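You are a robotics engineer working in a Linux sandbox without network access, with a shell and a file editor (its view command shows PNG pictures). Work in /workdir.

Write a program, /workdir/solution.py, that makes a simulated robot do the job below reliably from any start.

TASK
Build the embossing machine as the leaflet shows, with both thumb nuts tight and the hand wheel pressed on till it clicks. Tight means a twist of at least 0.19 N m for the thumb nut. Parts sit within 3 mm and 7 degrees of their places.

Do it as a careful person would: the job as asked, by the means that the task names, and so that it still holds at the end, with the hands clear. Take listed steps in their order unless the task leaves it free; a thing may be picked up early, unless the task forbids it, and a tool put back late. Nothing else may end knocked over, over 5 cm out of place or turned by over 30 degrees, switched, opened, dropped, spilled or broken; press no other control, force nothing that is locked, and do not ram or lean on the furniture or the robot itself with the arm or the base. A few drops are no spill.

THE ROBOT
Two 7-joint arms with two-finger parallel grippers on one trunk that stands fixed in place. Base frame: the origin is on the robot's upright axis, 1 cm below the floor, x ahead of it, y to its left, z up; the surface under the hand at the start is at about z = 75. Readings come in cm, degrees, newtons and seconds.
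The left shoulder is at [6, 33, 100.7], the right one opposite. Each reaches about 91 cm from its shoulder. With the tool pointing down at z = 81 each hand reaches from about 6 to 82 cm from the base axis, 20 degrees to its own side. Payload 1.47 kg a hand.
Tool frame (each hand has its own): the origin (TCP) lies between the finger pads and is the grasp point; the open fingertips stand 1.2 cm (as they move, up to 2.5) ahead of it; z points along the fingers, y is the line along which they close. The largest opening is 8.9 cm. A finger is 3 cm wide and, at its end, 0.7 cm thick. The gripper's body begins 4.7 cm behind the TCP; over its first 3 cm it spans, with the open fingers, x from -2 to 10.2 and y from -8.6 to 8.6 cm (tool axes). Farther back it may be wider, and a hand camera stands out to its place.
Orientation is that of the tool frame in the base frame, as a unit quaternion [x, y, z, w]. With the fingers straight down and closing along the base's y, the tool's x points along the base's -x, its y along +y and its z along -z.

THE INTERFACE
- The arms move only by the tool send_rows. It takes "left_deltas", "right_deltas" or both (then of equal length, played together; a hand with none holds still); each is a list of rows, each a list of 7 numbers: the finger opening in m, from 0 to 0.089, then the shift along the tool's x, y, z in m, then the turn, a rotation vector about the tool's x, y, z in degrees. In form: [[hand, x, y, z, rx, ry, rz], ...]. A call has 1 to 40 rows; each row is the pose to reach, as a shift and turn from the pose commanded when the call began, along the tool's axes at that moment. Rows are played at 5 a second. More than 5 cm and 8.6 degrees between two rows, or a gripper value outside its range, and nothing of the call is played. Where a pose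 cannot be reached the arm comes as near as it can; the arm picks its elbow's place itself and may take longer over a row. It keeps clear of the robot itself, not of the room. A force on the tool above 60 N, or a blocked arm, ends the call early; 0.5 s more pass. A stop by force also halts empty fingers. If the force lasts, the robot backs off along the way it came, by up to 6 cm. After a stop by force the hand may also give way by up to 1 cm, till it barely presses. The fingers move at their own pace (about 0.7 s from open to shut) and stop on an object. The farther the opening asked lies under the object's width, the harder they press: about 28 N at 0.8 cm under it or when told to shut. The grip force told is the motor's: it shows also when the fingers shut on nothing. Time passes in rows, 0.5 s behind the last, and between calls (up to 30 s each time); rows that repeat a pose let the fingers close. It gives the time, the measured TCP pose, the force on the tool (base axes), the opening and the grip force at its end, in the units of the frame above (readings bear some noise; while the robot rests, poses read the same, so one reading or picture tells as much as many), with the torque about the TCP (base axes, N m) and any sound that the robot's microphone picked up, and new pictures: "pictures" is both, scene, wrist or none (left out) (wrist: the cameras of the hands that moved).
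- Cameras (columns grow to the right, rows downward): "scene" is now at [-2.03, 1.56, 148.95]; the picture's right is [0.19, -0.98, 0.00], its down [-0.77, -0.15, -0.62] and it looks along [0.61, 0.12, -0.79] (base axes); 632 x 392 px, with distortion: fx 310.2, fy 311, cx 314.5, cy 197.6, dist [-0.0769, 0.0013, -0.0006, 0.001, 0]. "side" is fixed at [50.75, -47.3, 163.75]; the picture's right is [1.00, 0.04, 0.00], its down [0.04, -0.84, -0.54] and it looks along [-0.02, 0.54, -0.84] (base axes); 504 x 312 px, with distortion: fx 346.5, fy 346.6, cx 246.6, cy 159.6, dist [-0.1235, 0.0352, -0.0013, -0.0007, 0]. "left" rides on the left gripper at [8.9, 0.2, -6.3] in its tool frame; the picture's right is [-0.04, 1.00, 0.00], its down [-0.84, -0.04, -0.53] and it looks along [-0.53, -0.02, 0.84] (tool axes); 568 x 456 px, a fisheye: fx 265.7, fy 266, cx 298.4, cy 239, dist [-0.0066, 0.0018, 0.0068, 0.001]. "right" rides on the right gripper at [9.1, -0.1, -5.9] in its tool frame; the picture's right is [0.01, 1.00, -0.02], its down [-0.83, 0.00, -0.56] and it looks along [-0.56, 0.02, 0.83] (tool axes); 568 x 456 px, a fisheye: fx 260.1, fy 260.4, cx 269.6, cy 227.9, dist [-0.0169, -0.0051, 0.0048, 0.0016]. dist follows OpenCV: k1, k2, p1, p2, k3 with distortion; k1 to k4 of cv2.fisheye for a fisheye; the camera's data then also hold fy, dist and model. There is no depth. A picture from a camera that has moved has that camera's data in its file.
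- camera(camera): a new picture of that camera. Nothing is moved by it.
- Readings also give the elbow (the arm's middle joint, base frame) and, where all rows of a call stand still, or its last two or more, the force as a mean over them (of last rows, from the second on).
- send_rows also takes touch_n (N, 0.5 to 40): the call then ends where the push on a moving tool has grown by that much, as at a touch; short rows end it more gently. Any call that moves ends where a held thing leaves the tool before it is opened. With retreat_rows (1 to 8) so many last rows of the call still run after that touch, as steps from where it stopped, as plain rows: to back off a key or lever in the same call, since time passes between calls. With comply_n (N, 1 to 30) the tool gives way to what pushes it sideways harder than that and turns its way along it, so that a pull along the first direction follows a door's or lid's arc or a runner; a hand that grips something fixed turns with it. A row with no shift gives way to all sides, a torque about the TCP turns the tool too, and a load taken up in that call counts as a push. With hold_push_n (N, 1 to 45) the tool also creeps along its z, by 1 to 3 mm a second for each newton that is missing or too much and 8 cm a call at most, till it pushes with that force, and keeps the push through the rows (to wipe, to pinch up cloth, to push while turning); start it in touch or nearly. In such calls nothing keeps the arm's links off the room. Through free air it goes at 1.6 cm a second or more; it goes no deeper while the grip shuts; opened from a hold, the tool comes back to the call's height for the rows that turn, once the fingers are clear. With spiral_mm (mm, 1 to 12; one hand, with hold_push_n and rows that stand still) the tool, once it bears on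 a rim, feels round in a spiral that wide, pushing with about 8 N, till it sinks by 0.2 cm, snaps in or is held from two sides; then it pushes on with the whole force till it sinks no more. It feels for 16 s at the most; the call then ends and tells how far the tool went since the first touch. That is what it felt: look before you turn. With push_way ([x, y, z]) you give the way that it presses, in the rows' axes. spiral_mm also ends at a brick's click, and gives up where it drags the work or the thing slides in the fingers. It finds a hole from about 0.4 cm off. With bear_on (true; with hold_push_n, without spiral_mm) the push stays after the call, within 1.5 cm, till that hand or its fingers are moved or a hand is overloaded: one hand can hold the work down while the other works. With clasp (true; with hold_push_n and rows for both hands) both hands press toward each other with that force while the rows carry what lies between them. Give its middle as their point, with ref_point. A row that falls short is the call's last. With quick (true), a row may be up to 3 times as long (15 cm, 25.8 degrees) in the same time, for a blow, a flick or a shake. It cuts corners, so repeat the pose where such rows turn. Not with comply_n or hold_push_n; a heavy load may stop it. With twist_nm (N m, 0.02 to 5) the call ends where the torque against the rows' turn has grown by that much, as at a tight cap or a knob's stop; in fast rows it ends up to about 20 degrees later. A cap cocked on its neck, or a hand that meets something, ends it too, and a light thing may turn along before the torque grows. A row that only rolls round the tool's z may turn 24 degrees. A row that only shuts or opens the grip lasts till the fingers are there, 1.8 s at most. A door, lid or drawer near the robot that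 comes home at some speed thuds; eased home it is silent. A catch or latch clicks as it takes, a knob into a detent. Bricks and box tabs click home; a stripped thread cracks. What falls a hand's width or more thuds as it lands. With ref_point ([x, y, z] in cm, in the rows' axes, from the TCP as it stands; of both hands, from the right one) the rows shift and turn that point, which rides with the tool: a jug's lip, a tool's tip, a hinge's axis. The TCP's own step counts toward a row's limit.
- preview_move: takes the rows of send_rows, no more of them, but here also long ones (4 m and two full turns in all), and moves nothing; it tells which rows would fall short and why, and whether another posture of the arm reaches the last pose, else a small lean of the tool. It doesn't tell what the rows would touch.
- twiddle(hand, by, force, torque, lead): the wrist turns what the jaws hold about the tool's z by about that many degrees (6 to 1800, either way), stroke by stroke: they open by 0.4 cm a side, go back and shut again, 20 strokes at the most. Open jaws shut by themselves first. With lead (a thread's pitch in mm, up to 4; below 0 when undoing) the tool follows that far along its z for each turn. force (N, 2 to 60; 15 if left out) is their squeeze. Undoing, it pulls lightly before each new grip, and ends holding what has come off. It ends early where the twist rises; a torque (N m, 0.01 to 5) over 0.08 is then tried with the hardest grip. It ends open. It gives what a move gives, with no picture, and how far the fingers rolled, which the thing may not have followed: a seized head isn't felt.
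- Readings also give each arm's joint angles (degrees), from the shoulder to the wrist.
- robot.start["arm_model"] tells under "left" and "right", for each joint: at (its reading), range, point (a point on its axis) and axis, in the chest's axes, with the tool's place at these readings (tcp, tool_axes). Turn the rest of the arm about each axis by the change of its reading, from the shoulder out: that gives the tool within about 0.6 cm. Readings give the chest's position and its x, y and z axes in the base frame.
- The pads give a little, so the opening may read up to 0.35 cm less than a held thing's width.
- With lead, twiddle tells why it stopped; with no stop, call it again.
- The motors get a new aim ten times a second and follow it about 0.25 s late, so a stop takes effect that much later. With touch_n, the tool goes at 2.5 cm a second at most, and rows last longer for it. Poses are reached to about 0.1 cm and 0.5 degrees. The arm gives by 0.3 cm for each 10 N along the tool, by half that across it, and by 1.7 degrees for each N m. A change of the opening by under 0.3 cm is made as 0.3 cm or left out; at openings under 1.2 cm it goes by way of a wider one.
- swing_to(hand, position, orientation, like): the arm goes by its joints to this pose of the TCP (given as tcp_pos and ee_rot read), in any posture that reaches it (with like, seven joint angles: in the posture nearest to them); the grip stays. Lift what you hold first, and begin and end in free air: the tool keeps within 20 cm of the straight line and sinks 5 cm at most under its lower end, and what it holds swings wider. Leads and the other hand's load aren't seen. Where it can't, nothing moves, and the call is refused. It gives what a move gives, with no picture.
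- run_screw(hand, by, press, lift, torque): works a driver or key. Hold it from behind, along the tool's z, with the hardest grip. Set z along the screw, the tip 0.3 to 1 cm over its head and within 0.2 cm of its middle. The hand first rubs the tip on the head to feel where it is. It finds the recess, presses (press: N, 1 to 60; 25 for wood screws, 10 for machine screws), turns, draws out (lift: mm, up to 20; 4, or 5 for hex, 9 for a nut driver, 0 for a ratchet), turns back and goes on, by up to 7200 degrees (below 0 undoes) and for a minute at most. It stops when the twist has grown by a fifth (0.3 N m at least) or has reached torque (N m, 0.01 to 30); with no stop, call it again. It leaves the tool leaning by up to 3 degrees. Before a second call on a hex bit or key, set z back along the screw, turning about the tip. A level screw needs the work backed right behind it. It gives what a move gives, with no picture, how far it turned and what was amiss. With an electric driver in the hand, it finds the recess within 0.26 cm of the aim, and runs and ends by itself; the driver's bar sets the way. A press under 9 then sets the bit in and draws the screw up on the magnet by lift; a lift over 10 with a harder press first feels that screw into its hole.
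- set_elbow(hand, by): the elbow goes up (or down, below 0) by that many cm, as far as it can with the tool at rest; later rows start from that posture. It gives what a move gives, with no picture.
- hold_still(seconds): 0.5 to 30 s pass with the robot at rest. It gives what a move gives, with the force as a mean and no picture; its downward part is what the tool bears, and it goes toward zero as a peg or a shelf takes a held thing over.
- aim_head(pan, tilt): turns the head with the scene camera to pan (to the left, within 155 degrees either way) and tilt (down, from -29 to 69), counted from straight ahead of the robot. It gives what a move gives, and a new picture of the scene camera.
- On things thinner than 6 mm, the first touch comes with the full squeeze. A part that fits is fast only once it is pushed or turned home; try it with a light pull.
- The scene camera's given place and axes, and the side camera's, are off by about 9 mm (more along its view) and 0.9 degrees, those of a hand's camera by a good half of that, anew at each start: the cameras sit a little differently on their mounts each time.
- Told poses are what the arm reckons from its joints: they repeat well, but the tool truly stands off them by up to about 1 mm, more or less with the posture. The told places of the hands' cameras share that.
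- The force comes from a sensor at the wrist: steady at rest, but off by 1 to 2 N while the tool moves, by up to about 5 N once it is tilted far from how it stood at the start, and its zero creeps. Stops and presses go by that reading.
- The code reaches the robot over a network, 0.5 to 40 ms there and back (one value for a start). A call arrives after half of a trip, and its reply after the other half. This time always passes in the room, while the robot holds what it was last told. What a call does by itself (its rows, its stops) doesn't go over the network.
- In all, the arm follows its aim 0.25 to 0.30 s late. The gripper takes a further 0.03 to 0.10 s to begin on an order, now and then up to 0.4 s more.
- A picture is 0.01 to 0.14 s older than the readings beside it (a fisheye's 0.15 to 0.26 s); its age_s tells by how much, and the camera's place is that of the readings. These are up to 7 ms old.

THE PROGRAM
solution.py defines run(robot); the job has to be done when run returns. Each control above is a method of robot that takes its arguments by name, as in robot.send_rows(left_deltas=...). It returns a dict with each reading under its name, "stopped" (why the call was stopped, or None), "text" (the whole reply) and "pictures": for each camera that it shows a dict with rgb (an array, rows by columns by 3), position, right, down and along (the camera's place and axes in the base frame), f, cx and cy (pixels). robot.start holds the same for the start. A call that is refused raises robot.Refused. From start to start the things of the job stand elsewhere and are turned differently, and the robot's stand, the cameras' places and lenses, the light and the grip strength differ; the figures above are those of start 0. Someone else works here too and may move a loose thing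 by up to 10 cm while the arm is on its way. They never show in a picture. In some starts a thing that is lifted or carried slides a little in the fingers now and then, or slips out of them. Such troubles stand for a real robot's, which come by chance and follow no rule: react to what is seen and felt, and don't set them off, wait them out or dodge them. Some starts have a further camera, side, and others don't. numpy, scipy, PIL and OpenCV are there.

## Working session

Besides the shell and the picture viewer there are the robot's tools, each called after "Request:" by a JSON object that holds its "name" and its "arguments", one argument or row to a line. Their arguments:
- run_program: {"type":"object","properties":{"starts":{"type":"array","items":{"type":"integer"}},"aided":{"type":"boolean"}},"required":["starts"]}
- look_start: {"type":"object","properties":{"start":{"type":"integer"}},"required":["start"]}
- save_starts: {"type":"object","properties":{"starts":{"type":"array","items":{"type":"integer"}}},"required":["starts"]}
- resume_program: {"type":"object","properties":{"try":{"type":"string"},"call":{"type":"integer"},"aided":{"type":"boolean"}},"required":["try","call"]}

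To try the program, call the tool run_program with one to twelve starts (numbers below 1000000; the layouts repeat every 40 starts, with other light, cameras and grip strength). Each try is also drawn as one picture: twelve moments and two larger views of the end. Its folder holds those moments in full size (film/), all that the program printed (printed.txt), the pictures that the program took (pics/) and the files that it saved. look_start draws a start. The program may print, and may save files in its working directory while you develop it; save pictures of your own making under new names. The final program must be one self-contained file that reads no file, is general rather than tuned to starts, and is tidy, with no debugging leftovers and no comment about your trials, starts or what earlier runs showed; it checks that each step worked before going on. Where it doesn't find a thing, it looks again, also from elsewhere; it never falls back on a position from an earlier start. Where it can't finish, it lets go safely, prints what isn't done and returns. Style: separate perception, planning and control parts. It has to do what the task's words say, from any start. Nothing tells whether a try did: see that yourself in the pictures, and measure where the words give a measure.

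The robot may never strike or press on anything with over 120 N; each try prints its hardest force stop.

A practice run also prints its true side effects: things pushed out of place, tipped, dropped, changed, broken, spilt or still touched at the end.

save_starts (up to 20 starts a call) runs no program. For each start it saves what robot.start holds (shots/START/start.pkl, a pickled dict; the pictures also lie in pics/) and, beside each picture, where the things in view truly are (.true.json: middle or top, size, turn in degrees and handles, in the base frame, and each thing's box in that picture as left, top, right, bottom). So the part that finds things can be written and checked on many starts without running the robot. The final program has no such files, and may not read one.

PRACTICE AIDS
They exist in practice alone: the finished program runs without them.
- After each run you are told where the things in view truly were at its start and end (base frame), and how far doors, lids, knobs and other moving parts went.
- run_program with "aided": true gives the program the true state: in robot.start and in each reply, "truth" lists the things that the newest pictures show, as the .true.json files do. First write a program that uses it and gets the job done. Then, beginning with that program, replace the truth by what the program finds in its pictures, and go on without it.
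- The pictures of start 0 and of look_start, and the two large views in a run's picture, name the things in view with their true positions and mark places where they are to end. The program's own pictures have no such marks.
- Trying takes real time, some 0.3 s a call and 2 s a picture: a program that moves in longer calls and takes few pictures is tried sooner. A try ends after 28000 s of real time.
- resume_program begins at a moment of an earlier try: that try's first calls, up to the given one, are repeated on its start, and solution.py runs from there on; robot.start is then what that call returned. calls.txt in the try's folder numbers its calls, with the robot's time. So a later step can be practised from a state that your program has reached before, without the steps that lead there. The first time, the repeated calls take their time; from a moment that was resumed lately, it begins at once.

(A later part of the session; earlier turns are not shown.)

```bash
cd /workdir && cat src/g_arm.py src/h_bench.py
```

```text
# =====================================================================================================
# Control: the arms
# =====================================================================================================

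class Trouble(Exception):
    """A step did not go as it should."""


class Link:
    """The robot's controls, keeping the latest readings."""

    def __init__(self, robot):
        self.robot, self.reply = robot, robot.start

    def call(self, control, **arguments):
        try:
            reply = getattr(self.robot, control)(**arguments)
        except self.robot.Refused as refusal:
            raise Trouble(f"{control} was refused: {refusal}") from refusal
        if "left_tcp_pos" in reply:
            self.reply = reply
        return reply


class Arm:
    """One arm with its gripper and camera."""

    def __init__(self, link, side):
        self.link, self.side = link, side
        chest = shift(*link.reply["chest position"])
        chest[:3, :3] = np.array(link.reply["chest axes"]).T
        self.reach = Reach(link.robot.start["arm_model"][side], chest)
        self.grip = min(self.opening, WIDE_OPEN)
        self.mount_error = np.eye(4)
        self.load = None

    def reading(self, name):
        return np.array(self.link.reply[f"{self.side}_{name}"], float)

    @property
    def pose(self):
        pose = shift(*self.reading("tcp_pos"))
        pose[:3, :3] = Rotation.from_quat(self.reading("ee_rot")).as_matrix()
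        return pose

    @property
    def joints(self):
        return self.reading("joint angles")

    @property
    def opening(self):
        return float(self.reading("grip_width"))

    @property
    def force(self):
        return self.reading("mean force" if f"{self.side}_mean force" in self.link.reply else "contact_force")

    @property
    def held(self):
        """The load, which is kept in the tool's axes, at its place in the room."""
        return self.load.at(self.pose @ self.load.pose)

    def roll_left(self, sense):
        """How far the wrist can still roll about the tool's z, forward (1) or back (-1)."""
        return self.reach.limits[6, 1] - 18 - sense * self.reach.roll_sense * self.joints[6]

    def twist(self, count):
        """Some readings of the torque against a forward roll."""
        readings = [self.reading("ft_torque")]
        while len(readings) < count:
            self.link.call("hold_still", seconds=0.5)
            readings.append(self.reading("ft_torque"))
        return -np.array(readings) @ self.pose[:3, 2]

    def rows(self, poses):
        steps = [to_step(inv(self.pose) @ pose) for pose in poses]
        return [[min(self.grip / 100, 0.089), *(step[:3] / 100).tolist(), *step[3:].tolist()] for step in steps]

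    def send(self, poses, **options):
        return self.link.call("send_rows", **{f"{self.side}_deltas": self.rows(poses)}, **options)

    def follow(self, way, pace=3.0, spin=8.0, rest=0, **options):
        """Moves through the poses, at most so many cm and degrees a row, and rests for some rows."""
        poses = [self.pose]
        for goal in way:
            start, (distance, angle) = poses[-1], gap(poses[-1], goal)
            count = int(max(distance / pace, angle / spin)) + 1
            poses += [between(start, goal, (k + 1) / count) for k in range(count)]
        poses = poses[1:] + poses[-1:] * rest
        for first in range(0, len(poses), 40):
            distance, angle = gap(self.pose, poses[first])
            if distance > 4.9 or angle > max(spin, 8.0) + 0.5:
                break
            if self.send(poses[first:first + 40], **options)["stopped"]:
                break
        return self.link.reply

    def move(self, pose, **options):
        return self.follow([pose], **options)

        self.grip = float(np.clip(opening, 0.0, WIDE_OPEN))
        return self.send([self.pose] * 2)

    def swing(self, pose, posture):
        return self.link.call("swing_to", hand=self.side, position=pose[:3, 3].tolist(), like=posture.tolist(),
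                              orientation=Rotation.from_matrix(pose[:3, :3]).as_quat().tolist())

    def travel(self, pose, posture, room, lowest):
        """Goes through free air to the pose, and arrives in about that posture."""
        reply = self.follow(plan_way(self.reach, self.pose, self.joints, pose, posture, room, lowest), rest=2)
        distance, angle = gap(self.pose, pose)
        if not reply["stopped"] and (distance > 0.5 or angle > 2 or abs(self.joints - posture)[[2, 6]].max() > 15):
            reply = self.swing(pose, posture)
        distance, angle = gap(self.pose, pose)
        if reply["stopped"] or distance > 1 or angle > 4:
            raise Trouble(f"the {self.side} arm did not arrive: {reply['stopped'] or 'it fell short'}")

    def view_of(self, picture):
        return View(picture, self.pose, self.opening, self.mount_error)

    def look(self):
        return self.view_of(self.link.call("camera", camera=self.side)["pictures"][self.side])


# =====================================================================================================
# Control: moving about the table and looking at it
# =====================================================================================================

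TOLD_TABLE = 74.5
KIT = {"bridge": 1, "short roller": 2, "platform": 2, "wheel": 1, "block": 4, "nut": 2}


class Bench:
    """Both arms at the table, with what is known of it. One arm works while the other waits aside."""

    def __init__(self, robot):
        self.link = Link(robot)
        self.arms = {side: Arm(self.link, side) for side in ("left", "right")}
        self.world, self.parked = None, set()

    def other(self, arm):
        return self.arms["left" if arm.side == "right" else "right"]

    def nearest_arm(self, point):
        return min(self.arms.values(), key=lambda arm: norm(point - arm.reach.shoulder))

    def room(self, arm, headroom=0.0):
        """The clearance of the hand and its load, as a function of its pose."""
        other, opening = self.other(arm), max(arm.grip, arm.opening)
        things = [hand_at(other.pose, other.opening)] + (self.world.things() if self.world else [])
        floor = headroom + (self.world.table if self.world else TOLD_TABLE)
        loads = [arm.load] if arm.load else []
        return lambda pose: clearance([hand_at(pose, opening)] + [load.at(pose @ load.pose) for load in loads], things, floor)

    def travel(self, arm, poses, headroom=0.0):
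        """Goes to the first of the poses, in a posture from which the others can be reached."""
        posture, strain = arm.reach.posture(poses)
        if not np.isfinite(strain):
            posture, strain = arm.reach.posture(poses[:1])
        if not np.isfinite(strain):
            raise Trouble(f"the {arm.side} arm does not reach")
        arm.travel(poses[0], posture, self.room(arm, headroom), (self.world.table if self.world else TOLD_TABLE) + 10)

    def park(self, arm):
        if arm not in self.parked:
            place = np.array([32, 42 * np.sign(arm.reach.shoulder[1]), 104])
            yaw = arm.reach.bearing(place) + 180 - arm.reach.roll_sense * np.clip(arm.joints[6], -120, 120)
            self.travel(arm, [shift(*place) @ turn("z", yaw) @ TOOL_DOWN], 0 if self.world else 13)
            self.parked.add(arm)

    def go(self, arm, poses, headroom=0.0):
        self.park(self.other(arm))
        self.parked.discard(arm)
        self.travel(arm, poses, headroom)

    def views_of(self, arm, target, distances, slant, headroom=4.0, earlier=()):
        """Pictures of the target from different sides, one for each distance."""
        views = []
        for distance in distances:
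            plan = plan_view(arm.reach, arm.joints, target, self.room(arm, headroom), distance,
                             [view.eye for view in list(earlier) + views], slant)
            if plan:
                self.go(arm, plan[:1], headroom)
                views.append(arm.look())
        if not views:
            raise Trouble(f"the {arm.side} hand finds no place to look from")
        return views

    def scene_view(self, pan, tilt_down):
        return View(self.link.call("aim_head", pan=float(pan), tilt=float(tilt_down))["pictures"]["scene"])

    def survey(self):
        """Finds the frame, the leaflet, the boards and the parts."""
        for arm in self.arms.values():
            self.park(arm)
        for pan in (0, 25, -25):
            scene = self.scene_view(pan, 47)
            frame, merit = find_frame_roughly(scene, TOLD_TABLE)
            if merit > FRAME_SEEN:
                break
        else:
            raise Trouble("the frame is not to be seen")
        # Until the leaflet is found, the hands keep off the room behind the frame.
        world = self.world = World(frame, Body("leaflet", shift(23) @ shift(*frame.pose[:3, 3]) @ turn("z", -90)))
        frame_views = self.calibrate_hands()
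        for pan in np.degrees(np.arctan2(*world.frame.pose[1::-1, 3])) + np.array([0, 12, -12]):
            scene = self.scene_view(pan, 47)
            align_scene(scene, world.frame)
            boards, merit = find_boards(scene, world.frame)
            if merit > 0.25:
                break
        else:
            raise Trouble("the boards with the parts are not to be seen")
        world.leaflet = find_leaflet([scene] + frame_views, world.frame)[0]
        world.boards, world.edge = boards, find_table_edge(scene, boards + [world.frame])
        for n, board in reversed(list(enumerate(boards))):
            views = self.views_of(self.nearest_arm(board.middle), board.pose[:3, 3], (24, 24, 24), 18, 6.0)
            world.boards[n] = refit_board(board, views, [world.frame])
            for kind in KIT:
                if (kind in ROLLER_BOARD_KINDS) == (board.kind == "roller board"):
                    self.register(kind, views, board.pose[:3, 3], 9 if kind == "short roller" else 20)

    def calibrate_hands(self):
        """Looks at the frame with both hands, which tells its place, the kit's scale and the cameras' mounts."""
        world, views_by_hand = self.world, []
        for arm in self.arms.values():
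            views = []
            for distance, arm.grip in ((26, WIDE_OPEN), (18, 4.0), (22, WIDE_OPEN)):
                placed = bool(views or views_by_hand)
                views += self.views_of(arm, world.frame.pose[:3, 3] + (0, 0, 4), [distance], 30, 6 if placed else 12, views)
                if not placed:
                    world.frame = self.frame_in(views)
            mount_error = mount_from_pads(views)
            for view in views:
                view.correct(mount_error)
            views_by_hand.append(views)
        frame, support = calibrate(self.frame_in(views_by_hand[0]), views_by_hand)
        if support < 0.55:
            raise Trouble("the frame could not be measured")
        world.frame, world.table = frame, frame.pose[2, 3]
        for arm, views in zip(self.arms.values(), views_by_hand):
            arm.mount_error = views[0].mount_error
        return sum(views_by_hand, [])

    def frame_in(self, views):
        guesses = spun("frame", self.world.frame.pose[:3, 3], 1.0, range(-180, 0, 5))
        return best_few(sweep(guesses, views, grid(12, 0.5, (-1.5, -0.5, 0.5)), 0.7))[0]

    def missing(self, kind):
        kind = search_kind(kind)
        return KIT[kind] - sum(search_kind(part.kind) == kind for part in self.world.loose + self.world.fitted)

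    def register(self, kind, views, centre, extent):
        """Takes note of the missing parts of a kind that the views show round the centre."""
        world, count = self.world, self.missing(kind)
        found = [body for body, merit in find_parts(search_kind(kind), count, views, centre, extent, world)[:count]
                 if merit > PART_SEEN]
        if kind.endswith("roller") and found and not any(part.kind == "long roller" for part in world.things()):
            longest, merit = ranked((roller, shaft_end_merit(roller, views, world.things())) for roller in found)[0]
            if merit > 0.2 or len(found) == count:
                found[found.index(longest)] = Body("long roller", longest.pose, longest.scale)
        world.loose += found

    def search(self, kind, places):
        """Looks for a part round the places, then round the boards and the frame, until one is known."""
        world = self.world
        boards = world.boards if kind in ROLLER_BOARD_KINDS else world.boards[::-1]
        places = list(places) + [thing.pose[:3, 3] for thing in (boards[0], world.frame, boards[1])]
        places += [place + offset for place in places[:2] for offset in box((-9, 9), (-11, 11), (0,))]
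        for place in places:
            if any(part.kind == kind for part in world.loose):
                return
            place = np.r_[place[:2], world.table]
            arm = self.nearest_arm(place)
            arm.grip = WIDE_OPEN
            self.register(kind, self.views_of(arm, place, (22, 22, 22), 25, 6.0), place, 15)
        if not any(part.kind == kind for part in world.loose):
            raise Trouble(f"no {kind} is to be seen")
```

```bash
cd /workdir && cat src/i_job.py; cat dev/log.py dev/build.sh dev/go.sh dev/resume.sh dev/last.sh dev/p1.py dev/ed.py; cat /tmp/e.py
```

```text
# =====================================================================================================
# Control: the steps of the job
# =====================================================================================================

TOUCH, PUSH = 4.0, 6.0
SNUG, TIGHT = 0.12, 0.6


class Builder:
    """Fetches the parts and fits them."""

    def __init__(self, bench):
        self.bench, self.world = bench, bench.world
        self.planner = Planner(self.world, {side: arm.reach for side, arm in bench.arms.items()})
        self.seats = leaflet_seats(self.world.scale)
        self.last_seen = []

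    # ----- taking and letting go

    def sight(self, part, views):
        """The part as the views show it. One that is no longer there is looked for later."""
        world = self.world
        if part is world.frame:
            world.frame, support = refit_frame(world, views, [])
            if support < FRAME_SEEN or gap(part.pose, world.frame.pose)[0] > 1:
                raise Trouble("the frame has been moved")
            return world.frame
        world.loose.remove(part)
        seen, merit = refit_part(part, views, world.things())
        latest = best_fit([seen], views[-1:], LEVEL, (2,), world.things())[1]
        note('sight', part.kind, round(merit, 2), round(latest, 2), to_step(inv(part.pose) @ seen.pose), off_truth(seen))
        if merit < 0.8 * PART_SEEN or latest < 0.3 * PART_SEEN:
            self.last_seen = [part.middle]
            raise Trouble(f"the {part.kind} is not where it was")
        world.loose.append(seen)
        return seen

    def close_on(self, arm, part, plan, views):
        """Brings the open fingers round the part and shuts them. Returns the part as last seen."""
        tool = part.pose @ plan.grasp.hold
        arm.grip = plan.opening
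        self.bench.go(arm, [backed_off(tool, part), tool])
        part = self.sight(part, views + [arm.look()])
        tool = part.pose @ plan.grasp.hold
        arm.follow([backed_off(tool, part), tool @ shift(z=-0.3)], pace=0.4, touch_n=TOUCH, rest=2)
        if not arm.link.reply["stopped"]:
            arm.move(tool, pace=0.15, touch_n=TOUCH, rest=2)
        if gap(arm.pose, tool)[0] > 0.3:
            arm.move(backed_off(arm.pose, part), pace=1.0)
            raise Trouble(f"the fingers met something on their way to the {part.kind}")
        arm.set_grip(plan.grasp.width - 0.9)
        if not -0.5 < arm.opening - plan.grasp.width < 0.3:
            self.let_go(arm, part, plan.opening)
            raise Trouble(f"the fingers missed the {part.kind}")
        return part

    def pick(self, arm, part, plan, views):
        part = self.close_on(arm, part, plan, views)
        self.world.loose.remove(part)
        self.last_seen = [part.middle]
        arm.load, arm.load_width = part.at(inv(plan.grasp.hold)), arm.opening
        arm.follow([pose @ inv(part.pose) @ arm.pose for pose in way_out(part)], pace=0.5, rest=1)
        self.check_hold(arm)

    def check_hold(self, arm):
        if arm.opening < arm.load_width - 0.4:
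            kind, arm.load = arm.load.kind, None
            self.last_seen = [arm.pose[:3, 3]] + self.last_seen
            raise Trouble(f"the {kind} slipped out of the fingers")

    def let_go(self, arm, part, opening=None):
        arm.set_grip(opening or arm.opening + 0.8)
        arm.load = None
        arm.move(backed_off(arm.pose, part), pace=0.7, rest=1)

    # ----- the frame

    def station_frame(self, seats):
        goal = self.planner.station(seats)
        plan = goal is not None and self.planner.frame_slide(goal)
        if plan:
            arm = self.bench.arms[plan.side]
            frame = self.close_on(arm, self.world.frame, plan, [])
            hold = inv(frame.pose) @ arm.pose
            arm.follow([between(frame.pose, goal, share) @ hold for share in np.linspace(0.1, 1, 10)], pace=0.6, spin=2.0, rest=2)
            self.world.frame = frame.at(shift(*(arm.pose @ inv(hold))[:2, 3], frame.pose[2, 3]) @ turn("z", heading(arm.pose @ inv(hold))))
            self.let_go(arm, frame, plan.opening)
            self.sight(self.world.frame, self.bench.views_of(arm, self.world.frame.middle, [20], 30))

    # ----- fitting

    def measure(self, arm):
        """Measures the frame and the held part in a new picture."""
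        self.check_hold(arm)
        world, view = self.world, arm.look()
        frame, support = refit_frame(world, [view], [arm.held])
        note('frame', round(support, 2), to_step(inv(world.frame.pose) @ frame.pose), off_truth(frame))
        if support > 0.7 * FRAME_SEEN:
            world.frame = frame
        load, support = refit_load(arm.load, [view], world.things())
        note('load', round(support, 2), to_step(inv(arm.load.pose) @ load.pose), off_truth(load.at(arm.pose @ load.pose)))
        if support > 0.25:
            arm.load = load

    def tool_for(self, arm, place, offset=(0, 0, 0)):
        """The tool's pose that brings its load to a place in the frame."""
        return self.world.frame.pose @ shift(*offset) @ place @ inv(arm.load.pose)

    def line_up(self, arm, seat, place):
        """Carries the part to the start of its way in."""
        hover = self.tool_for(arm, place, seat.way[0])
        self.bench.go(arm, [arm.reach.raised(hover, 2.5), hover, self.tool_for(arm, place)])
        for _ in range(4):
            self.measure(arm)
            hover = self.tool_for(arm, place, seat.way[0])
            distance, angle = gap(arm.pose, hover)
            arm.move(hover, pace=1.0, rest=2)
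            if distance < 0.15 and angle < 1.5:
                return

    def shortfall(self, arm, place):
        """Where the held part is against its place, in the frame's axes."""
        return (inv(self.world.frame.pose) @ arm.held.pose)[:3, 3] - place[:3, 3]

    def lower(self, arm, seat, place):
        """Lowers the part until it bears; where it catches on the way, tries again a little aside."""
        way = np.vstack([seat.way, (0, 0, -0.5)])
        height, leeway = way[0, 2], self.world.scale * (1.0 if seat.kind == "nut" else 0.33)
        for x, y in ((0, 0), (0.1, 0), (-0.1, 0), (0, 0.12), (0, -0.12), (0.2, 0), (-0.2, 0), (0, 0.24), (0, -0.24)):
            if x or y:
                arm.move(shift(z=0.4) @ arm.pose, pace=0.3, rest=1)
                height = self.shortfall(arm, place)[2]
            here = [np.interp(-height, -way[:, 2], column) for column in way.T]
            offsets = np.vstack([here, way[way[:, 2] < height]]) + (x, y, 0)
            arm.move(self.tool_for(arm, place, offsets[0]), pace=0.2, rest=2)
            arm.follow([self.tool_for(arm, place, offset) for offset in offsets[1:]], pace=0.18, touch_n=PUSH, rest=1)
            note('lower', (x, y), self.shortfall(arm, place))
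            if self.shortfall(arm, place)[2] < leeway:
                return
        raise Trouble(f"the {seat.name} does not go in")

    # ----- the thumb nuts

    def regrip(self, arm, place):
        """Lets go of the nut, winds the wrist back above it, and grips it again."""
        start, width = arm.pose, arm.load_width
        bridge_top = (self.world.frame.pose @ place)[2, 3]
        rise = max(0.0, bridge_top + 0.75 + finger_tip(width) - start[2, 3])
        most = int(arm.roll_left(-1) // 36)
        steps = max((most, most - 1), key=lambda steps: min(0.15, self.planner.room(
            shift(z=rise) @ start @ turn("z", -36 * steps), width + 0.6, self.world.fitted)))
        above = [shift(z=1.8) @ start @ turn("z", angle) for angle in np.linspace(0, -36 * steps, 4)]
        arm.set_grip(width + 0.6)
        arm.follow(above[:1], pace=0.9)
        arm.follow(above[1:], spin=22, rest=1)
        arm.move(shift(z=rise - 1.8) @ above[-1], pace=0.4, touch_n=TOUCH, rest=2)
        arm.set_grip(width - 0.9)
        arm.load = arm.load.at(shift(z=arm.pose[2, 3] - start[2, 3]) @ arm.load.pose)
        self.check_hold(arm)

    def run_down(self, arm, place):
        """Turns the nut down its stud, stroke by stroke, until it bears on the bridge."""
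        for _ in range(16):
            if arm.roll_left(1) < 60:
                self.regrip(arm, place)
            way = [arm.pose @ turn("z", angle) for angle in np.linspace(0, min(arm.roll_left(1), 300), 4)[1:]]
            stopped = arm.follow(way, spin=18, rest=1, hold_push_n=3.0, twist_nm=SNUG)["stopped"]
            note('stroke', self.shortfall(arm, place), arm.joints[[2, 6]], arm.opening, stopped)
            if stopped and self.shortfall(arm, place)[2] < 0.3:
                return
        raise Trouble("the thumb nut does not run down its stud")

    def tighten(self, arm, place):
        """Turns the nut tight, pressing down on it so that the frame does not turn along."""
        for press in (15.0,):
            self.regrip(arm, place)
            arm.move(shift(z=-0.8) @ arm.pose, pace=0.08, touch_n=press)
            for _ in range(16):
                arm.move(arm.pose @ turn("z", 7.9), spin=4, rest=1)
                twist = arm.twist(4)
                note('tighten', twist, self.shortfall(arm, place), arm.force, arm.opening)
                if _ % 3 == 0: arm.look(); note([(t['centre'], t['yaw']) for t in _TRUTH[0] if t['name'] in ('thumb nut', 'embosser frame') and t['centre'][2] > 79])
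                if np.mean(twist) > TIGHT:
                    return

    def fetch(self, seat):
        """Takes a part for the seat in a grasp in which it can go in. Returns the arm, and the part's place."""
        bench, planner = self.bench, self.planner
        for _ in range(4):
            bench.search(seat.kind, self.last_seen)
            plans = [(part, planner.to_seat(part, seat, 5)) for part in self.world.loose if part.kind == seat.kind]
            part, plan = min(plans, key=lambda pair: pair[1].cost if pair[1] else np.inf)
            arm = bench.arms[plan.side] if plan else bench.nearest_arm(part.middle)
            arm.grip = WIDE_OPEN
            views = bench.views_of(arm, part.middle, [14 + part.radius] * 2, 25)
            part = self.sight(part, views)
            plan = planner.to_seat(part, seat)
            if plan:
                self.pick(bench.arms[plan.side], part, plan, views)
                return bench.arms[plan.side], seat.poses[plan.goal]
            move = planner.to_better_place(part, seat)
            if not move:
                break
            arm = bench.arms[move[0].side]
            self.pick(arm, part, move[0], views)
            self.put_down(arm, move[1])
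        raise Trouble(f"there is no way to take the {seat.name} to its place")

    def put_down(self, arm, goal):
        tool = goal @ inv(arm.load.pose)
        self.bench.go(arm, [shift(z=2.0) @ tool, tool])
        self.check_hold(arm)
        load, support = refit_load(arm.load, [arm.look()], [])
        arm.load = load if support > 0.25 else arm.load
        tool = goal @ inv(arm.load.pose)
        arm.follow([shift(z=1.0) @ tool, shift(z=-0.8) @ tool], pace=0.15, touch_n=TOUCH)
        part = arm.load.at(goal)
        self.world.loose.append(part)
        self.let_go(arm, part)

    def fit(self, seat):
        arm, place = self.fetch(seat)
        self.line_up(arm, seat, place)
        checkpoint(self, seat.name + ' hover', arm.side, place)
        if seat.kind in ("nut", "wheel"):
            raise SystemExit
        self.lower(arm, seat, place)
        part = arm.held
        self.let_go(arm, part)
        self.world.built[seat.name] = part.at(place)
        views = [arm.look()]
        self.world.frame, support = refit_frame(self.world, views, [])
        part = self.world.fitted[-1]
        seen, merit = best_fit([part], views, [.2, .2, .2, 3, 3, 3], screens=[self.world.frame] + self.world.fitted[:-1])
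        note('check', round(support, 2), round(merit, 2), to_step(inv(part.pose) @ seen.pose), off_truth(part))


def run(robot):
    bench = Bench(robot)
    bench.survey()
    builder = Builder(bench)
    checkpoint(builder, 'surveyed')
    builder.station_frame(builder.seats)
    for seat in builder.seats:
        for _ in range(2):
            try:
                checkpoint(builder, seat.name)
                builder.fit(seat)
                break
            except SystemExit:
                return
            except Trouble as trouble:
                print(f"{seat.name}: {trouble}")
                if any(arm.load for arm in bench.arms.values()):
                    return
import pickle as _pk, time as _time
np.set_printoptions(precision=2, suppress=True, linewidth=200)
_VIEWS = []
_init = View.__init__
def _logged(self, picture, tool=None, opening=None, mount_error=None):
    _init(self, picture, tool, opening, mount_error)
    p = dict(picture); p['rgb'] = cv2.imencode('.png', np.asarray(picture['rgb'], np.uint8))[1]
    self.number = len(_VIEWS); _VIEWS.append(0)
    with open('views.pkl', 'ab') as f: _pk.dump(dict(picture=p, tool=tool, opening=opening, err=mount_error, tag=_TAG[0], truth=_TRUTH[0], state=_state()), f)
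View.__init__ = _logged
_TAG = ['']; _TRUTH = [None]; _N = [0]
_call = Link.call
def _lc(self, control, **a):
    _N[0] += 1
    try: r = _call(self, control, **a)
    except Trouble as e:
        with open('log.txt', 'a') as f: f.write(f'#{_N[0]} {e}\n')
        raise
    if 'truth' in r and r.get('pictures'): _TRUTH[0] = r['truth']
    side = a.get('hand') or a.get('camera') or ('left' if 'left_deltas' in a else 'right')
    if control == 'camera': _TAG[0] = side
    with open('log.txt', 'a') as f:
        o = {k: (round(v, 2) if isinstance(v, float) else v) for k, v in a.items() if not k.endswith('deltas') and k not in ('position', 'orientation', 'like', 'hand')}
        f.write(f"#{_N[0]} t={r.get('time')} {control} {side} n={len(a.get(side + '_deltas', []))} {o} ")
        if side + '_tcp_pos' in r and control != 'camera':
            f.write(f"p={r[side + '_tcp_pos']} F={r.get(side + '_mean force', r[side + '_contact_force'])} M={r[side + '_ft_torque']} w={r[side + '_grip_width']}/{r[side + '_grip_force']} q={[round(q) for q in r[side + '_joint angles']]}")
        if control == 'camera': f.write(f'view {len(_VIEWS)}')
        extra = [l for l in r['text'].split('\n') if not l.startswith(('left_', 'right_', 'chest', 'head pan', 'time', 'left joints', 'right joints', 'pictures'))]
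        f.write(f" {extra if extra else ''}\n")
    return r
Link.call = _lc
def note(*a):
    with open('log.txt', 'a') as f: print('>>', *a, file=f)

_B = [None]; _binit = Bench.__init__
def _bi(self, robot): _binit(self, robot); _B[0] = self
Bench.__init__ = _bi
def _state():
    B = _B[0]; b = lambda x: x and (x.kind, x.pose, x.scale)
    if not B or not B.world: return None
    w = B.world
    return dict(frame=b(w.frame), leaflet=b(w.leaflet), boards=[b(x) for x in w.boards], loose=[b(x) for x in w.loose], built={k: b(x) for k, x in w.built.items()}, edge=w.edge, table=w.table,
                arms={s: dict(mount_error=a.mount_error, grip=a.grip, load=b(a.load), load_width=getattr(a, 'load_width', 0)) for s, a in B.arms.items()}, parked=[a.side for a in B.parked], model=B.link.robot.start['arm_model'])
def checkpoint(builder, name, *extra):
    note('=====', name, 'call', _N[0], 'cpu', round(_time.process_time()))
    with open(f'state_{_N[0]}.pkl', 'wb') as f: _pk.dump(dict(_state(), extra=extra, name=name), f)
_NM = {'platform': 'feed platform', 'bridge': 'top bridge', 'wheel': 'hand wheel', 'nut': 'thumb nut', 'block': 'bearing block', 'frame': 'embosser frame'}
def off_truth(b):
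    T = [t for t in _TRUTH[0] or [] if t['name'] == _NM.get(b.kind, b.kind)]
    if not T: return ''
    t = min(T, key=lambda t: norm(b.middle - t['centre']))
    return f"true-est {(np.array(t['centre']) - b.middle) @ _B[0].world.frame.pose[:3, :3]} yaw {wrap(t['yaw'] - heading(b.pose), 90):.1f} tilt {t['tilt']}"
#!/bin/bash
cd /workdir; cat src/[a-j]_*.py dev/log.py "$@" > solution.py; python -m pyflakes solution.py 2>/dev/null; python -c "import solution"
#!/bin/bash
# dev/go.sh script [args]: run a dev script on top of src
export OMP_NUM_THREADS=1 OPENBLAS_NUM_THREADS=1; cd /workdir; s=$1; shift; t=/tmp/go_$$.py
cat src/[a-j]_*.py dev/viz.py $s > $t; python $t "$@"; r=$?; cp $t /tmp/go_last.py; rm $t; exit $r
#!/bin/bash
# dev/resume.sh run call script : build a solution.py that restores the state and runs script's go(builder, *extra)
cd /workdir; python - "$1" "$2" > /tmp/restore.py <<'P'
import sys,base64,zlib
d=base64.b64encode(zlib.compress(open(f'runs/{sys.argv[1]}/state_{sys.argv[2]}.pkl','rb').read()))
print(f'''
def run(robot):
    import base64, zlib
    d = _pk.loads(zlib.decompress(base64.b64decode({d!r}))); _N[0] = {sys.argv[2]} + 1
    robot.start.update(robot.hold_still(seconds=0.5)); robot.start['arm_model'] = d['model']
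    bench = Bench(robot); w = bench.world = World(Body(*d['frame']), Body(*d['leaflet']))
    w.boards = [Body(*x) for x in d['boards']]; w.loose = [Body(*x) for x in d['loose']]; w.built = {{k: Body(*x) for k, x in d['built'].items()}}; w.edge = d['edge']; w.table = d['table']
    for s, a in d['arms'].items():
        bench.arms[s].__dict__.update(a); bench.arms[s].load = a['load'] and Body(*a['load'])
    bench.parked = {{bench.arms[s] for s in d['parked']}}
    go(Builder(bench), *d['extra'])
''')
P
dev/build.sh /tmp/restore.py $3
#!/bin/bash
d=$(ls -dt /workdir/runs/*/ | head -1); echo $d; grep -E "${1:->>}" $d/log.txt | sed 's/  */ /g; s/^>> //; s/: the force on the tool changed by as much as was asked; the commanded pose now lies on the row.s line, as far along as the tool got/ touch/' | cut -c1-${2:-400}
for n in map(int,sys.argv[1:]):
    w=unpack(pickle.load(open(f'dev/worlds/{n}.pkl','rb'))); P=Planner(w,reaches_of(n)); seats=leaflet_seats(w.scale); t0=time.time()
    print(n,'F',w.frame.pose[:2,3].round(),round(heading(w.frame.pose)),end=' ')
    g=P.station(seats)
    if g is not None:
        tr=P.frame_slide(g); print('->',g[:2,3].round(),round(heading(g)),P.station_cost(np.array([w.frame.pose,g]),seats).round(1),tr and (tr.side[0],round(tr.cost,1)),end=' ')
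        if tr: w.frame=w.frame.at(g)
    print(f'{time.time()-t0:.0f}s',end=' | ',flush=True)
    for seat in seats:
        parts=[p for p in w.loose if p.kind==seat.kind]
        plans=[(p,t) for p in parts if (t:=P.to_seat(p,seat))]; s=seat.kind[:2]
        if not plans:
            p=parts[0]
            for k in range(2):
                r=P.to_better_place(p,seat)
                if not r: break
                t,goal=r; w.loose.remove(p); p=p.at(goal); w.loose.append(p); s+=f'[{t.side[0]}{t.cost:.0f}]'
                if (t:=P.to_seat(p,seat)): plans=[(p,t)]; break
        if plans:
            p,t=min(plans,key=lambda x:x[1].cost); s+=f' {t.side[0].upper()}{t.cost:.0f}'; gl=t.goal
        else: s+=' FAIL'; gl=0
        w.loose.remove(p); w.built[seat.name]=p.at(seat.poses[gl]); print(s,end=', ',flush=True)
    print(f'{time.time()-t0:.0f}s')
def ed(p,*pairs):
    p='/workdir/src/'+p; s=open(p).read()
    for a,b in zip(pairs[::2],pairs[1::2]):
        if isinstance(a,tuple):
            i=s.index(a[0]); j=s.index(a[1],i) if a[1] else len(s); s=s[:i]+b+s[j:]
        else:
            assert s.count(a)==1,(s.count(a),a); s=s.replace(a,b)
    open(p,'w').write(s)
def go(B, side, place):
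    bench = B.bench; arm = bench.arms[side]; w = B.world; s = w.scale
    def tr(*names): arm.look(); note([(t['centre'], t['yaw'], t['tilt']) for t in _TRUTH[0] if t['name'] in names and t['centre'][2] > 77.5])
    def st(s): note(s, B.shortfall(arm, place), arm.force @ w.frame.pose[:3, :3], arm.reading('ft_torque'), arm.opening, arm.link.reply['stopped'], {k: v for k, v in arm.link.reply.items() if 'sound' in k or 'heard' in k})
    B.lower(arm, B.seats[7], place)
    tr('thumb nut', 'embosser frame'); part = arm.held; B.let_go(arm, part); w.built[B.seats[7].name] = part.at(place)
    B.fit(B.seats[9])
    seat = B.seats[11]; arm, place = B.fetch(seat); B.line_up(arm, seat, place); tr('hand wheel', 'long roller'); note('hold', to_step(inv(w.frame.pose) @ arm.pose @ TOOL_DOWN))
    other = bench.other(arm); other.grip = .6
    brace = lambda x: w.frame.pose @ shift(-6.62 * s + x, 0, 4.5 * s) @ turn('y', -22) @ shift(-1.62) @ TOOL_DOWN @ shift(z=.15 - finger_tip(.6))
    bench.parked.discard(other); bench.travel(other, [brace(-1.5), brace(0)]); other.move(brace(.6), pace=.1, touch_n=3); note('brace', to_step(inv(brace(0)) @ other.pose), other.force)
    checkpoint(B, 'braced', arm.side, place)
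    arm.move(B.tool_for(arm, place, (-.5, 0, 0)), pace=.1, touch_n=4); st('touch'); tr('hand wheel', 'long roller')
    for k in range(14):
        arm.move(shift(*-.2 * w.frame.pose[:3, 0]) @ arm.pose, pace=.1, rest=2); st('push')
        if k % 3 == 2: tr('hand wheel', 'long roller')
        if norm(arm.force) > 44: break
    tr('hand wheel', 'long roller')
```

```bash
cd /workdir && cat src/d_finding.py
```

```text
MOUNT_SPREADS = [0.4, 0.4, 0.8, 0.25, 0.25, 0.25]
SHAKE_SPREADS = [0.02, 0.02, 0.02, 0.05, 0.05, 0.05]
LEVEL = [2, 2, 0, 0, 0, 10]
FREE = [1, 1, 1, 8, 8, 8]
FRAME_SEEN, PART_SEEN = 0.4, 0.33


def mount_from_pads(views):
    """A first estimate of how far a hand's camera sits off its told place, from where it shows the finger pads."""
    shifts = grid(1.5, 0.125, np.arange(-2.2, 2.3, 0.2))
    scores = match_scores([(view, view.pads) for view in views],
                          shifts @ (inv(views[0].tool) @ views[0].pose)[:3, :3].T, 0.18)
    return views[0].mount_error @ shift(*-shifts[(scores - 0.02 * norm(shifts, axis=1)).argmax()])


def calibrate(frame, views_by_hand):
    """Fits the frame, its scale and the mounts of the hands' cameras together, and corrects the views."""
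    listed = [(hand, view) for hand, views in enumerate(views_by_hand) for view in views]

    def split(values):
        steps = [from_step(step) for step in values[1:].reshape(-1, 6)]
        return Body("frame", frame.pose @ steps[0], frame.scale + values[0]), steps[1:], steps[-len(listed):]

    def sightings(values):
        body, mounts, shakes = split(values)
        pairs = []
        for (hand, view), shake in zip(listed, shakes):
            lens, told = view.pose @ inv(mounts[hand]), inv(view.told)
            pairs += [(view, body.at(lens @ shake @ told @ body.pose)), (view, view.pads.at(lens @ told @ view.tool))]
        return pairs

    spreads = [0.1, 2, 2, 2, 0, 0, 9] + MOUNT_SPREADS * len(views_by_hand) + SHAKE_SPREADS * len(listed)
    guess = np.concatenate([np.zeros(7), *(to_step(views[0].mount_error) for views in views_by_hand), np.zeros(6 * len(listed))])
    values, support = fit_edges(sightings, spreads, (12, 9, 6, 4, 3, 2, 2), first_guess=guess)
    frame, mounts, _ = split(values)
    for hand, view in listed:
        view.correct(mounts[hand])
    return frame, support


def colour_spots(views, colour, size, centre, extent, count, screens=()):
    """The places on the level of the centre where a patch of that colour and size stands out most."""
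    places = centre + grid(extent, size / 5)
    side = round(np.sqrt(len(places)))
    total, seen_by = np.zeros((side, side)), np.zeros((side, side))
    for view in views:
        shown = view.shows(places, view.screens(screens)).reshape(side, side).astype(float)
        tint = view.tint(view.pixels(places), colour).reshape(side, side)
        tint = shown * (tint - (np.median(tint[shown > 0]) if shown.any() else 0))
        inner, outer = (ndimage.gaussian_filter(tint, sigma) / (ndimage.gaussian_filter(shown, sigma) + 1e-3)
                        for sigma in (1.3, 4.0))
        total += shown * (inner - 0.6 * outer)
        seen_by += shown
    value = total / (seen_by + 0.3)
    peaks = np.flatnonzero((value == ndimage.maximum_filter(value, 7)) & (value > 0.05))
    return places[peaks[np.argsort(-value.ravel()[peaks])[:count]]]


def spun(kind, place, scale, yaws, rest=np.eye(4)):
    return [Body(kind, shift(*place) @ turn("z", yaw) @ rest, scale) for yaw in yaws]


def merit_of(body, support, views, screens):
    """How surely, up to 1, the views show the body there: by its edges, its colour, and how much of it is in sight."""
    shares = sorted(len(view.outline(body, screens)[0]) / max(len(body.shape.edges_seen(carry(inv(body.placement), view.eye))), 1)
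                    for view in views)
    in_sight = min(1.0, np.mean(shares[-2:]) / 0.75)
    return support * in_sight * (mark_contrast(body, views) if body.kind in DARK_MARKS else np.sqrt(contrast(body, views, screens)))


def best_fit(bodies, views, spreads, reaches=(5, 3, 2, 2), screens=()):
    """The best of some guesses after each was moved onto its edges, and how well it matches (up to 1)."""
    fits = [refine(body, views, spreads, reaches, screens) for body in bodies]
    return max(((body, merit_of(body, support, views, screens)) for body, support in fits),
               key=lambda fit: fit[1], default=(None, 0.0))


def find_frame_roughly(view, level):
    """The frame as the scene camera shows it, and how well it matches."""
    guesses = []
    for spot in colour_spots([view], "purple", 14, np.array([65, 0, level + DECK]), 45, 3):
        guesses += best_few(sweep(spun("frame", spot - (0, 0, DECK), 1.0, range(-180, 0, 10)), [view], grid(5, 0.5), 0.7))
    return best_fit(guesses, [view], LEVEL)


def align_scene(view, frame):
    """Shifts the scene camera so that it shows the frame where the hands' cameras found it."""
    shown = best_fit(best_few(sweep([frame], [view], grid(4, 0.4), 0.5)), [view], [2, 2, 0, 0, 0, 1])[0]
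    view.correct(inv(view.told) @ shift(*(frame.middle - shown.middle)) @ view.pose)


def find_boards(view, frame):
    """The two dark boards on which the kit is laid out, and how well the poorer one matches."""
    fits = {"roller board": [], "fittings board": []}
    for spot in colour_spots([view], "dark", 16, frame.pose[:3, 3], 42, 6):
        for kind, found in fits.items():
            guesses = sweep(spun(kind, spot, frame.scale, range(-180, 0, 6)), [view], grid(7, 0.5), 0.7, [frame])
            found.append(best_fit(best_few(guesses), [view], LEVEL, screens=[frame]))
    pairs = [(a, b) for a, b in itertools.product(*fits.values()) if gap(a[0].pose, b[0].pose)[0] > 17]
    a, b = max(pairs, key=lambda pair: pair[0][1] + pair[1][1], default=[(None, 0.0)] * 2)
    return [a[0], b[0]], min(a[1], b[1])


def find_leaflet(views, frame):
    """The leaflet, which stands behind the kit, and how well it matches."""
    guesses = spun("leaflet", frame.pose[:3, 3] + (30, 0, 0), 1.0, range(-135, -44, 3))
    return best_fit(best_few(sweep(guesses, views, grid(24, 0.8), 1.4), 6), views, LEVEL, (9, 5, 3, 2), [frame])


def find_table_edge(view, things):
    """A point on the table's front edge, and the direction into the table."""
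    corners = np.vstack([carry(thing.placement, thing.shape.solids[0]) for thing in things])
    middle, best = np.r_[corners[:, :2].mean(0), corners[:, 2].min()], (0, None, None)
    for yaw in range(-16, 17):
        inward, along = turn("z", yaw)[:3, :2].T
        depths = ((corners - middle) @ inward).min() + np.arange(1.0, -22, -0.25)
        points = middle + depths[:, None, None] * inward + np.arange(-40, 40, 2.0)[:, None] * along
        colours = np.log(np.maximum(view.colours(view.pixels(points)), 0) + 10)
        steps = np.percentile(norm(colours[4:] - colours[:-4], axis=2), 35, axis=1)
        first = np.argmax(steps > 0.5 * steps.max())
        first += steps[first:first + 5].argmax()
        if steps[first] > best[0]:
            best = steps[first], middle + depths[first + 2] * inward, inward
    return best[1:]


def refit_board(board, views, screens):
    guesses = spun(board.kind, board.pose[:3, 3], board.scale, heading(board.pose) + np.arange(0, 360, 90))
    guesses = best_few(sweep(guesses, views, grid(3, 0.3), 0.5, screens), 4)
    return best_fit(guesses, views, LEVEL, (8, 5, 3, 2), screens)[0]


# How parts are looked for: the size and height of the patch of colour that they show (none, where their colour
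# tells too little), how far they may lie from its middle, the pitch of the search, the step and the period of
# their yaw, and the heights of their origin over the ground.
SEARCHES = {
    "platform": ((5.5, 3.7), 3.0, 0.35, 9, 180, (0,)),
    "bridge": ((7.0, 1.3), 5.4, 0.45, 6, 180, (0.1, 0.8, 1.5)),
    "wheel": ((4.0, 3.9), 2.1, 0.3, 12, 360, (2.6, 3.25)),
    "block": ((1.7, 1.1), 0.9, 0.15, 18, 360, (0,)),
    "nut": (None, 2.4, 0.2, 15, NUT_FLAT, (0,)),
    "short roller": (None, 3.0, 0.5, 8, 360, (1.5, 2.1)),
}
TIPPED = {
    "block": [shift(z=height) @ over @ shift(z=-BLOCK_HEIGHT / 2) for height, over in
              ((0.675, turn("y", -90)), (0.675, turn("y", 90)), (0.72, turn("y", 25.6) @ turn("x", 90)))],
}


def search_kind(kind):
    """Both rollers are looked for by what they have in common."""
    return "short roller" if kind == "long roller" else kind


def settle(guesses, views, screens):
    """The best fit of a resting part. It is taken to lie askew only where that matches clearly better."""
    reaches = (6, 4, 3, 2, 2) if guesses[0].radius > 3 else (3, 2, 2)
    if guesses[0].kind.endswith("roller"):
        guesses = guesses[:3] + [guess.at(guess.pose @ turn("z", 180)) for guess in guesses[:2]]
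    level, askew = (best_fit(guesses, views, spreads, reaches, screens) for spreads in (LEVEL, FREE))
    return askew if askew[1] > level[1] + (0.03 if guesses[0].radius > 3 else 0.1) else level


def overlap(a, b):
    """Whether two bodies claim the same room."""
    return a.kind == b.kind and norm(a.middle - b.middle) < 0.5 * a.radius or (b.distance(a.probes) < -0.1).mean() > 0.15


def find_parts(kind, count, views, centre, extent, world):
    """The best matches of a part round a place on the table, apart from the others, with their merits."""
    patch, stray, pitch, step, period, heights = SEARCHES[kind]
    scale, others, centre = world.scale, world.things(), np.r_[centre[:2], world.table]
    if patch:
        above = (0, 0, BOARD + patch[1])
        spots = colour_spots(views, COLOURS[kind], patch[0], centre + above, extent, 2 * count + 3, others) - above
    else:
        spots = centre + grid(max(extent - stray, 0), 2 * stray)
    candidates = []
    for spot in spots:
        shifts, fits = grid(stray, pitch, scale * np.array(heights)), []
        shifts[:, 2] += world.ground(spot + shifts) - world.table
        for rest in [np.eye(4)] + TIPPED.get(kind, []):
            guesses = spun(kind, spot, scale, range(0, period, step), shift(*(scale - 1) * rest[:3, 3]) @ rest)
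            fits += sweep(guesses, views, shifts, 1.3 * pitch, others if stray < 1 else ())[:3]
        candidates.append((best_few(fits, 4), ranked(fits)[0][1]))
    found = []
    for body, merit in ranked(settle(guesses, views, others) for guesses in best_few(candidates, 2 * count + 3)):
        rivals = [world.frame, world.leaflet] + world.fitted + world.loose + [other for other, _ in found]
        if world.inside_edge(body.middle) > 0 and not any(overlap(body, other) for other in rivals):
            found.append((body, merit))
    return found


def refit_part(part, views, screens):
    """A part that was seen before, fitted anew near its place, and how well it matches."""
    pitch = 0.15 if part.radius < 3 else 0.25
    return settle([part] + best_few(sweep([part], views, grid(5 * pitch, pitch), 1.3 * pitch, screens)), views, screens)


def refit_frame(world, views, screens):
    """The frame fitted anew, also where it has been moved, and the share of its edges found."""
    def fitted_from(pose):
        parts = [part.at(pose @ part.pose) for part in world.built.values()]
        return refine(world.frame.at(pose), views, [1, 1, 0.02, 0, 0, 5], (8, 5, 3, 2, 2), screens + parts + world.loose)

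    fits = [fitted_from(world.frame.pose)]
    if fits[0][1] < FRAME_SEEN:
        machine = world.machine
        guesses = [machine.at(machine.pose @ turn("z", yaw)) for yaw in range(-60, 61, 4)]
        for guess in best_few(sweep(guesses, views, grid(12, 0.4), 0.5), 6):
            fits.append(fitted_from(refine(guess, views, LEVEL, (14, 10, 7, 5, 3), screens)[0].pose))
    return ranked(fits)[0]


def refit_load(load, views, screens):
    """A held part, in the tool's axes, as the views show it, and the share of its edges found.

    It is taken to have slid along the pads, or swivelled between them, only where that matches clearly better.
    """
    def slid(step):
        return shift(z=1.5) @ from_step(step) @ shift(z=-1.5) @ load.pose

    fits = []
    for slide, swivel, reaches, doubt in ((0.02, 0.1, (3, 2, 2), 0.0), (0.12, 0.1, (9, 6, 4, 2, 2), 0.05), (0.2, 6, (12, 9, 6, 4, 3, 2, 2), 0.15)):
        step, support = fit_edges(lambda step: [(view, load.at(view.tool @ slid(step))) for view in views],
                                  [slide, 0.02, slide, 0.1, swivel, 0.1], reaches, screens)
        fits.append(((load.at(slid(step)), support), support - doubt * (1.0 if load.radius < 3 else 0.3)))
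    return best_few(fits)[0]


def shaft_end_merit(roller, views, screens):
    """How clearly a roller shows the longer shaft that takes the hand wheel."""
    return refine(Body("shaft end", roller.pose, roller.scale), views, [0.01, 0.01, 0, 0, 0, 0], (2,), screens)[1]


class World:
    """What is known of the table and of the things on it."""

    def __init__(self, frame, leaflet):
        self.frame, self.leaflet = frame, leaflet
        self.table = frame.pose[2, 3]
        self.boards, self.edge = [], None
        self.loose, self.built = [], {}

    @property
    def scale(self):
        return self.frame.scale

    @property
    def fitted(self):
        return [part.at(self.frame.pose @ part.pose) for part in self.built.values()]

    @property
    def machine(self):
        """The frame and the parts in it as one body."""
        solids = [carry(part.placement, solid) / self.scale for part in self.built.values() for solid in part.shape.solids]
        return Body("machine", self.frame.pose, self.scale, Shape(self.frame.shape.solids + solids, 0.4))

    def things(self, but=None):
        return [thing for thing in [self.frame, self.leaflet] + self.fitted + self.boards + self.loose if thing is not but]

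    def ground(self, places):
        """The height of the table, board or deck under each place."""
        low = places * (1, 1, 0) + (0, 0, self.table + BOARD / 2)
        slabs = [(board, BOARD) for board in self.boards] + [(self.frame, DECK)]
        return self.table + self.scale * np.max([height * (slab.distance(low) < 0) for slab, height in slabs], axis=0)

    def inside_edge(self, points):
        """How far points lie behind the table's front edge."""
        return (points - self.edge[0]) @ self.edge[1]
```

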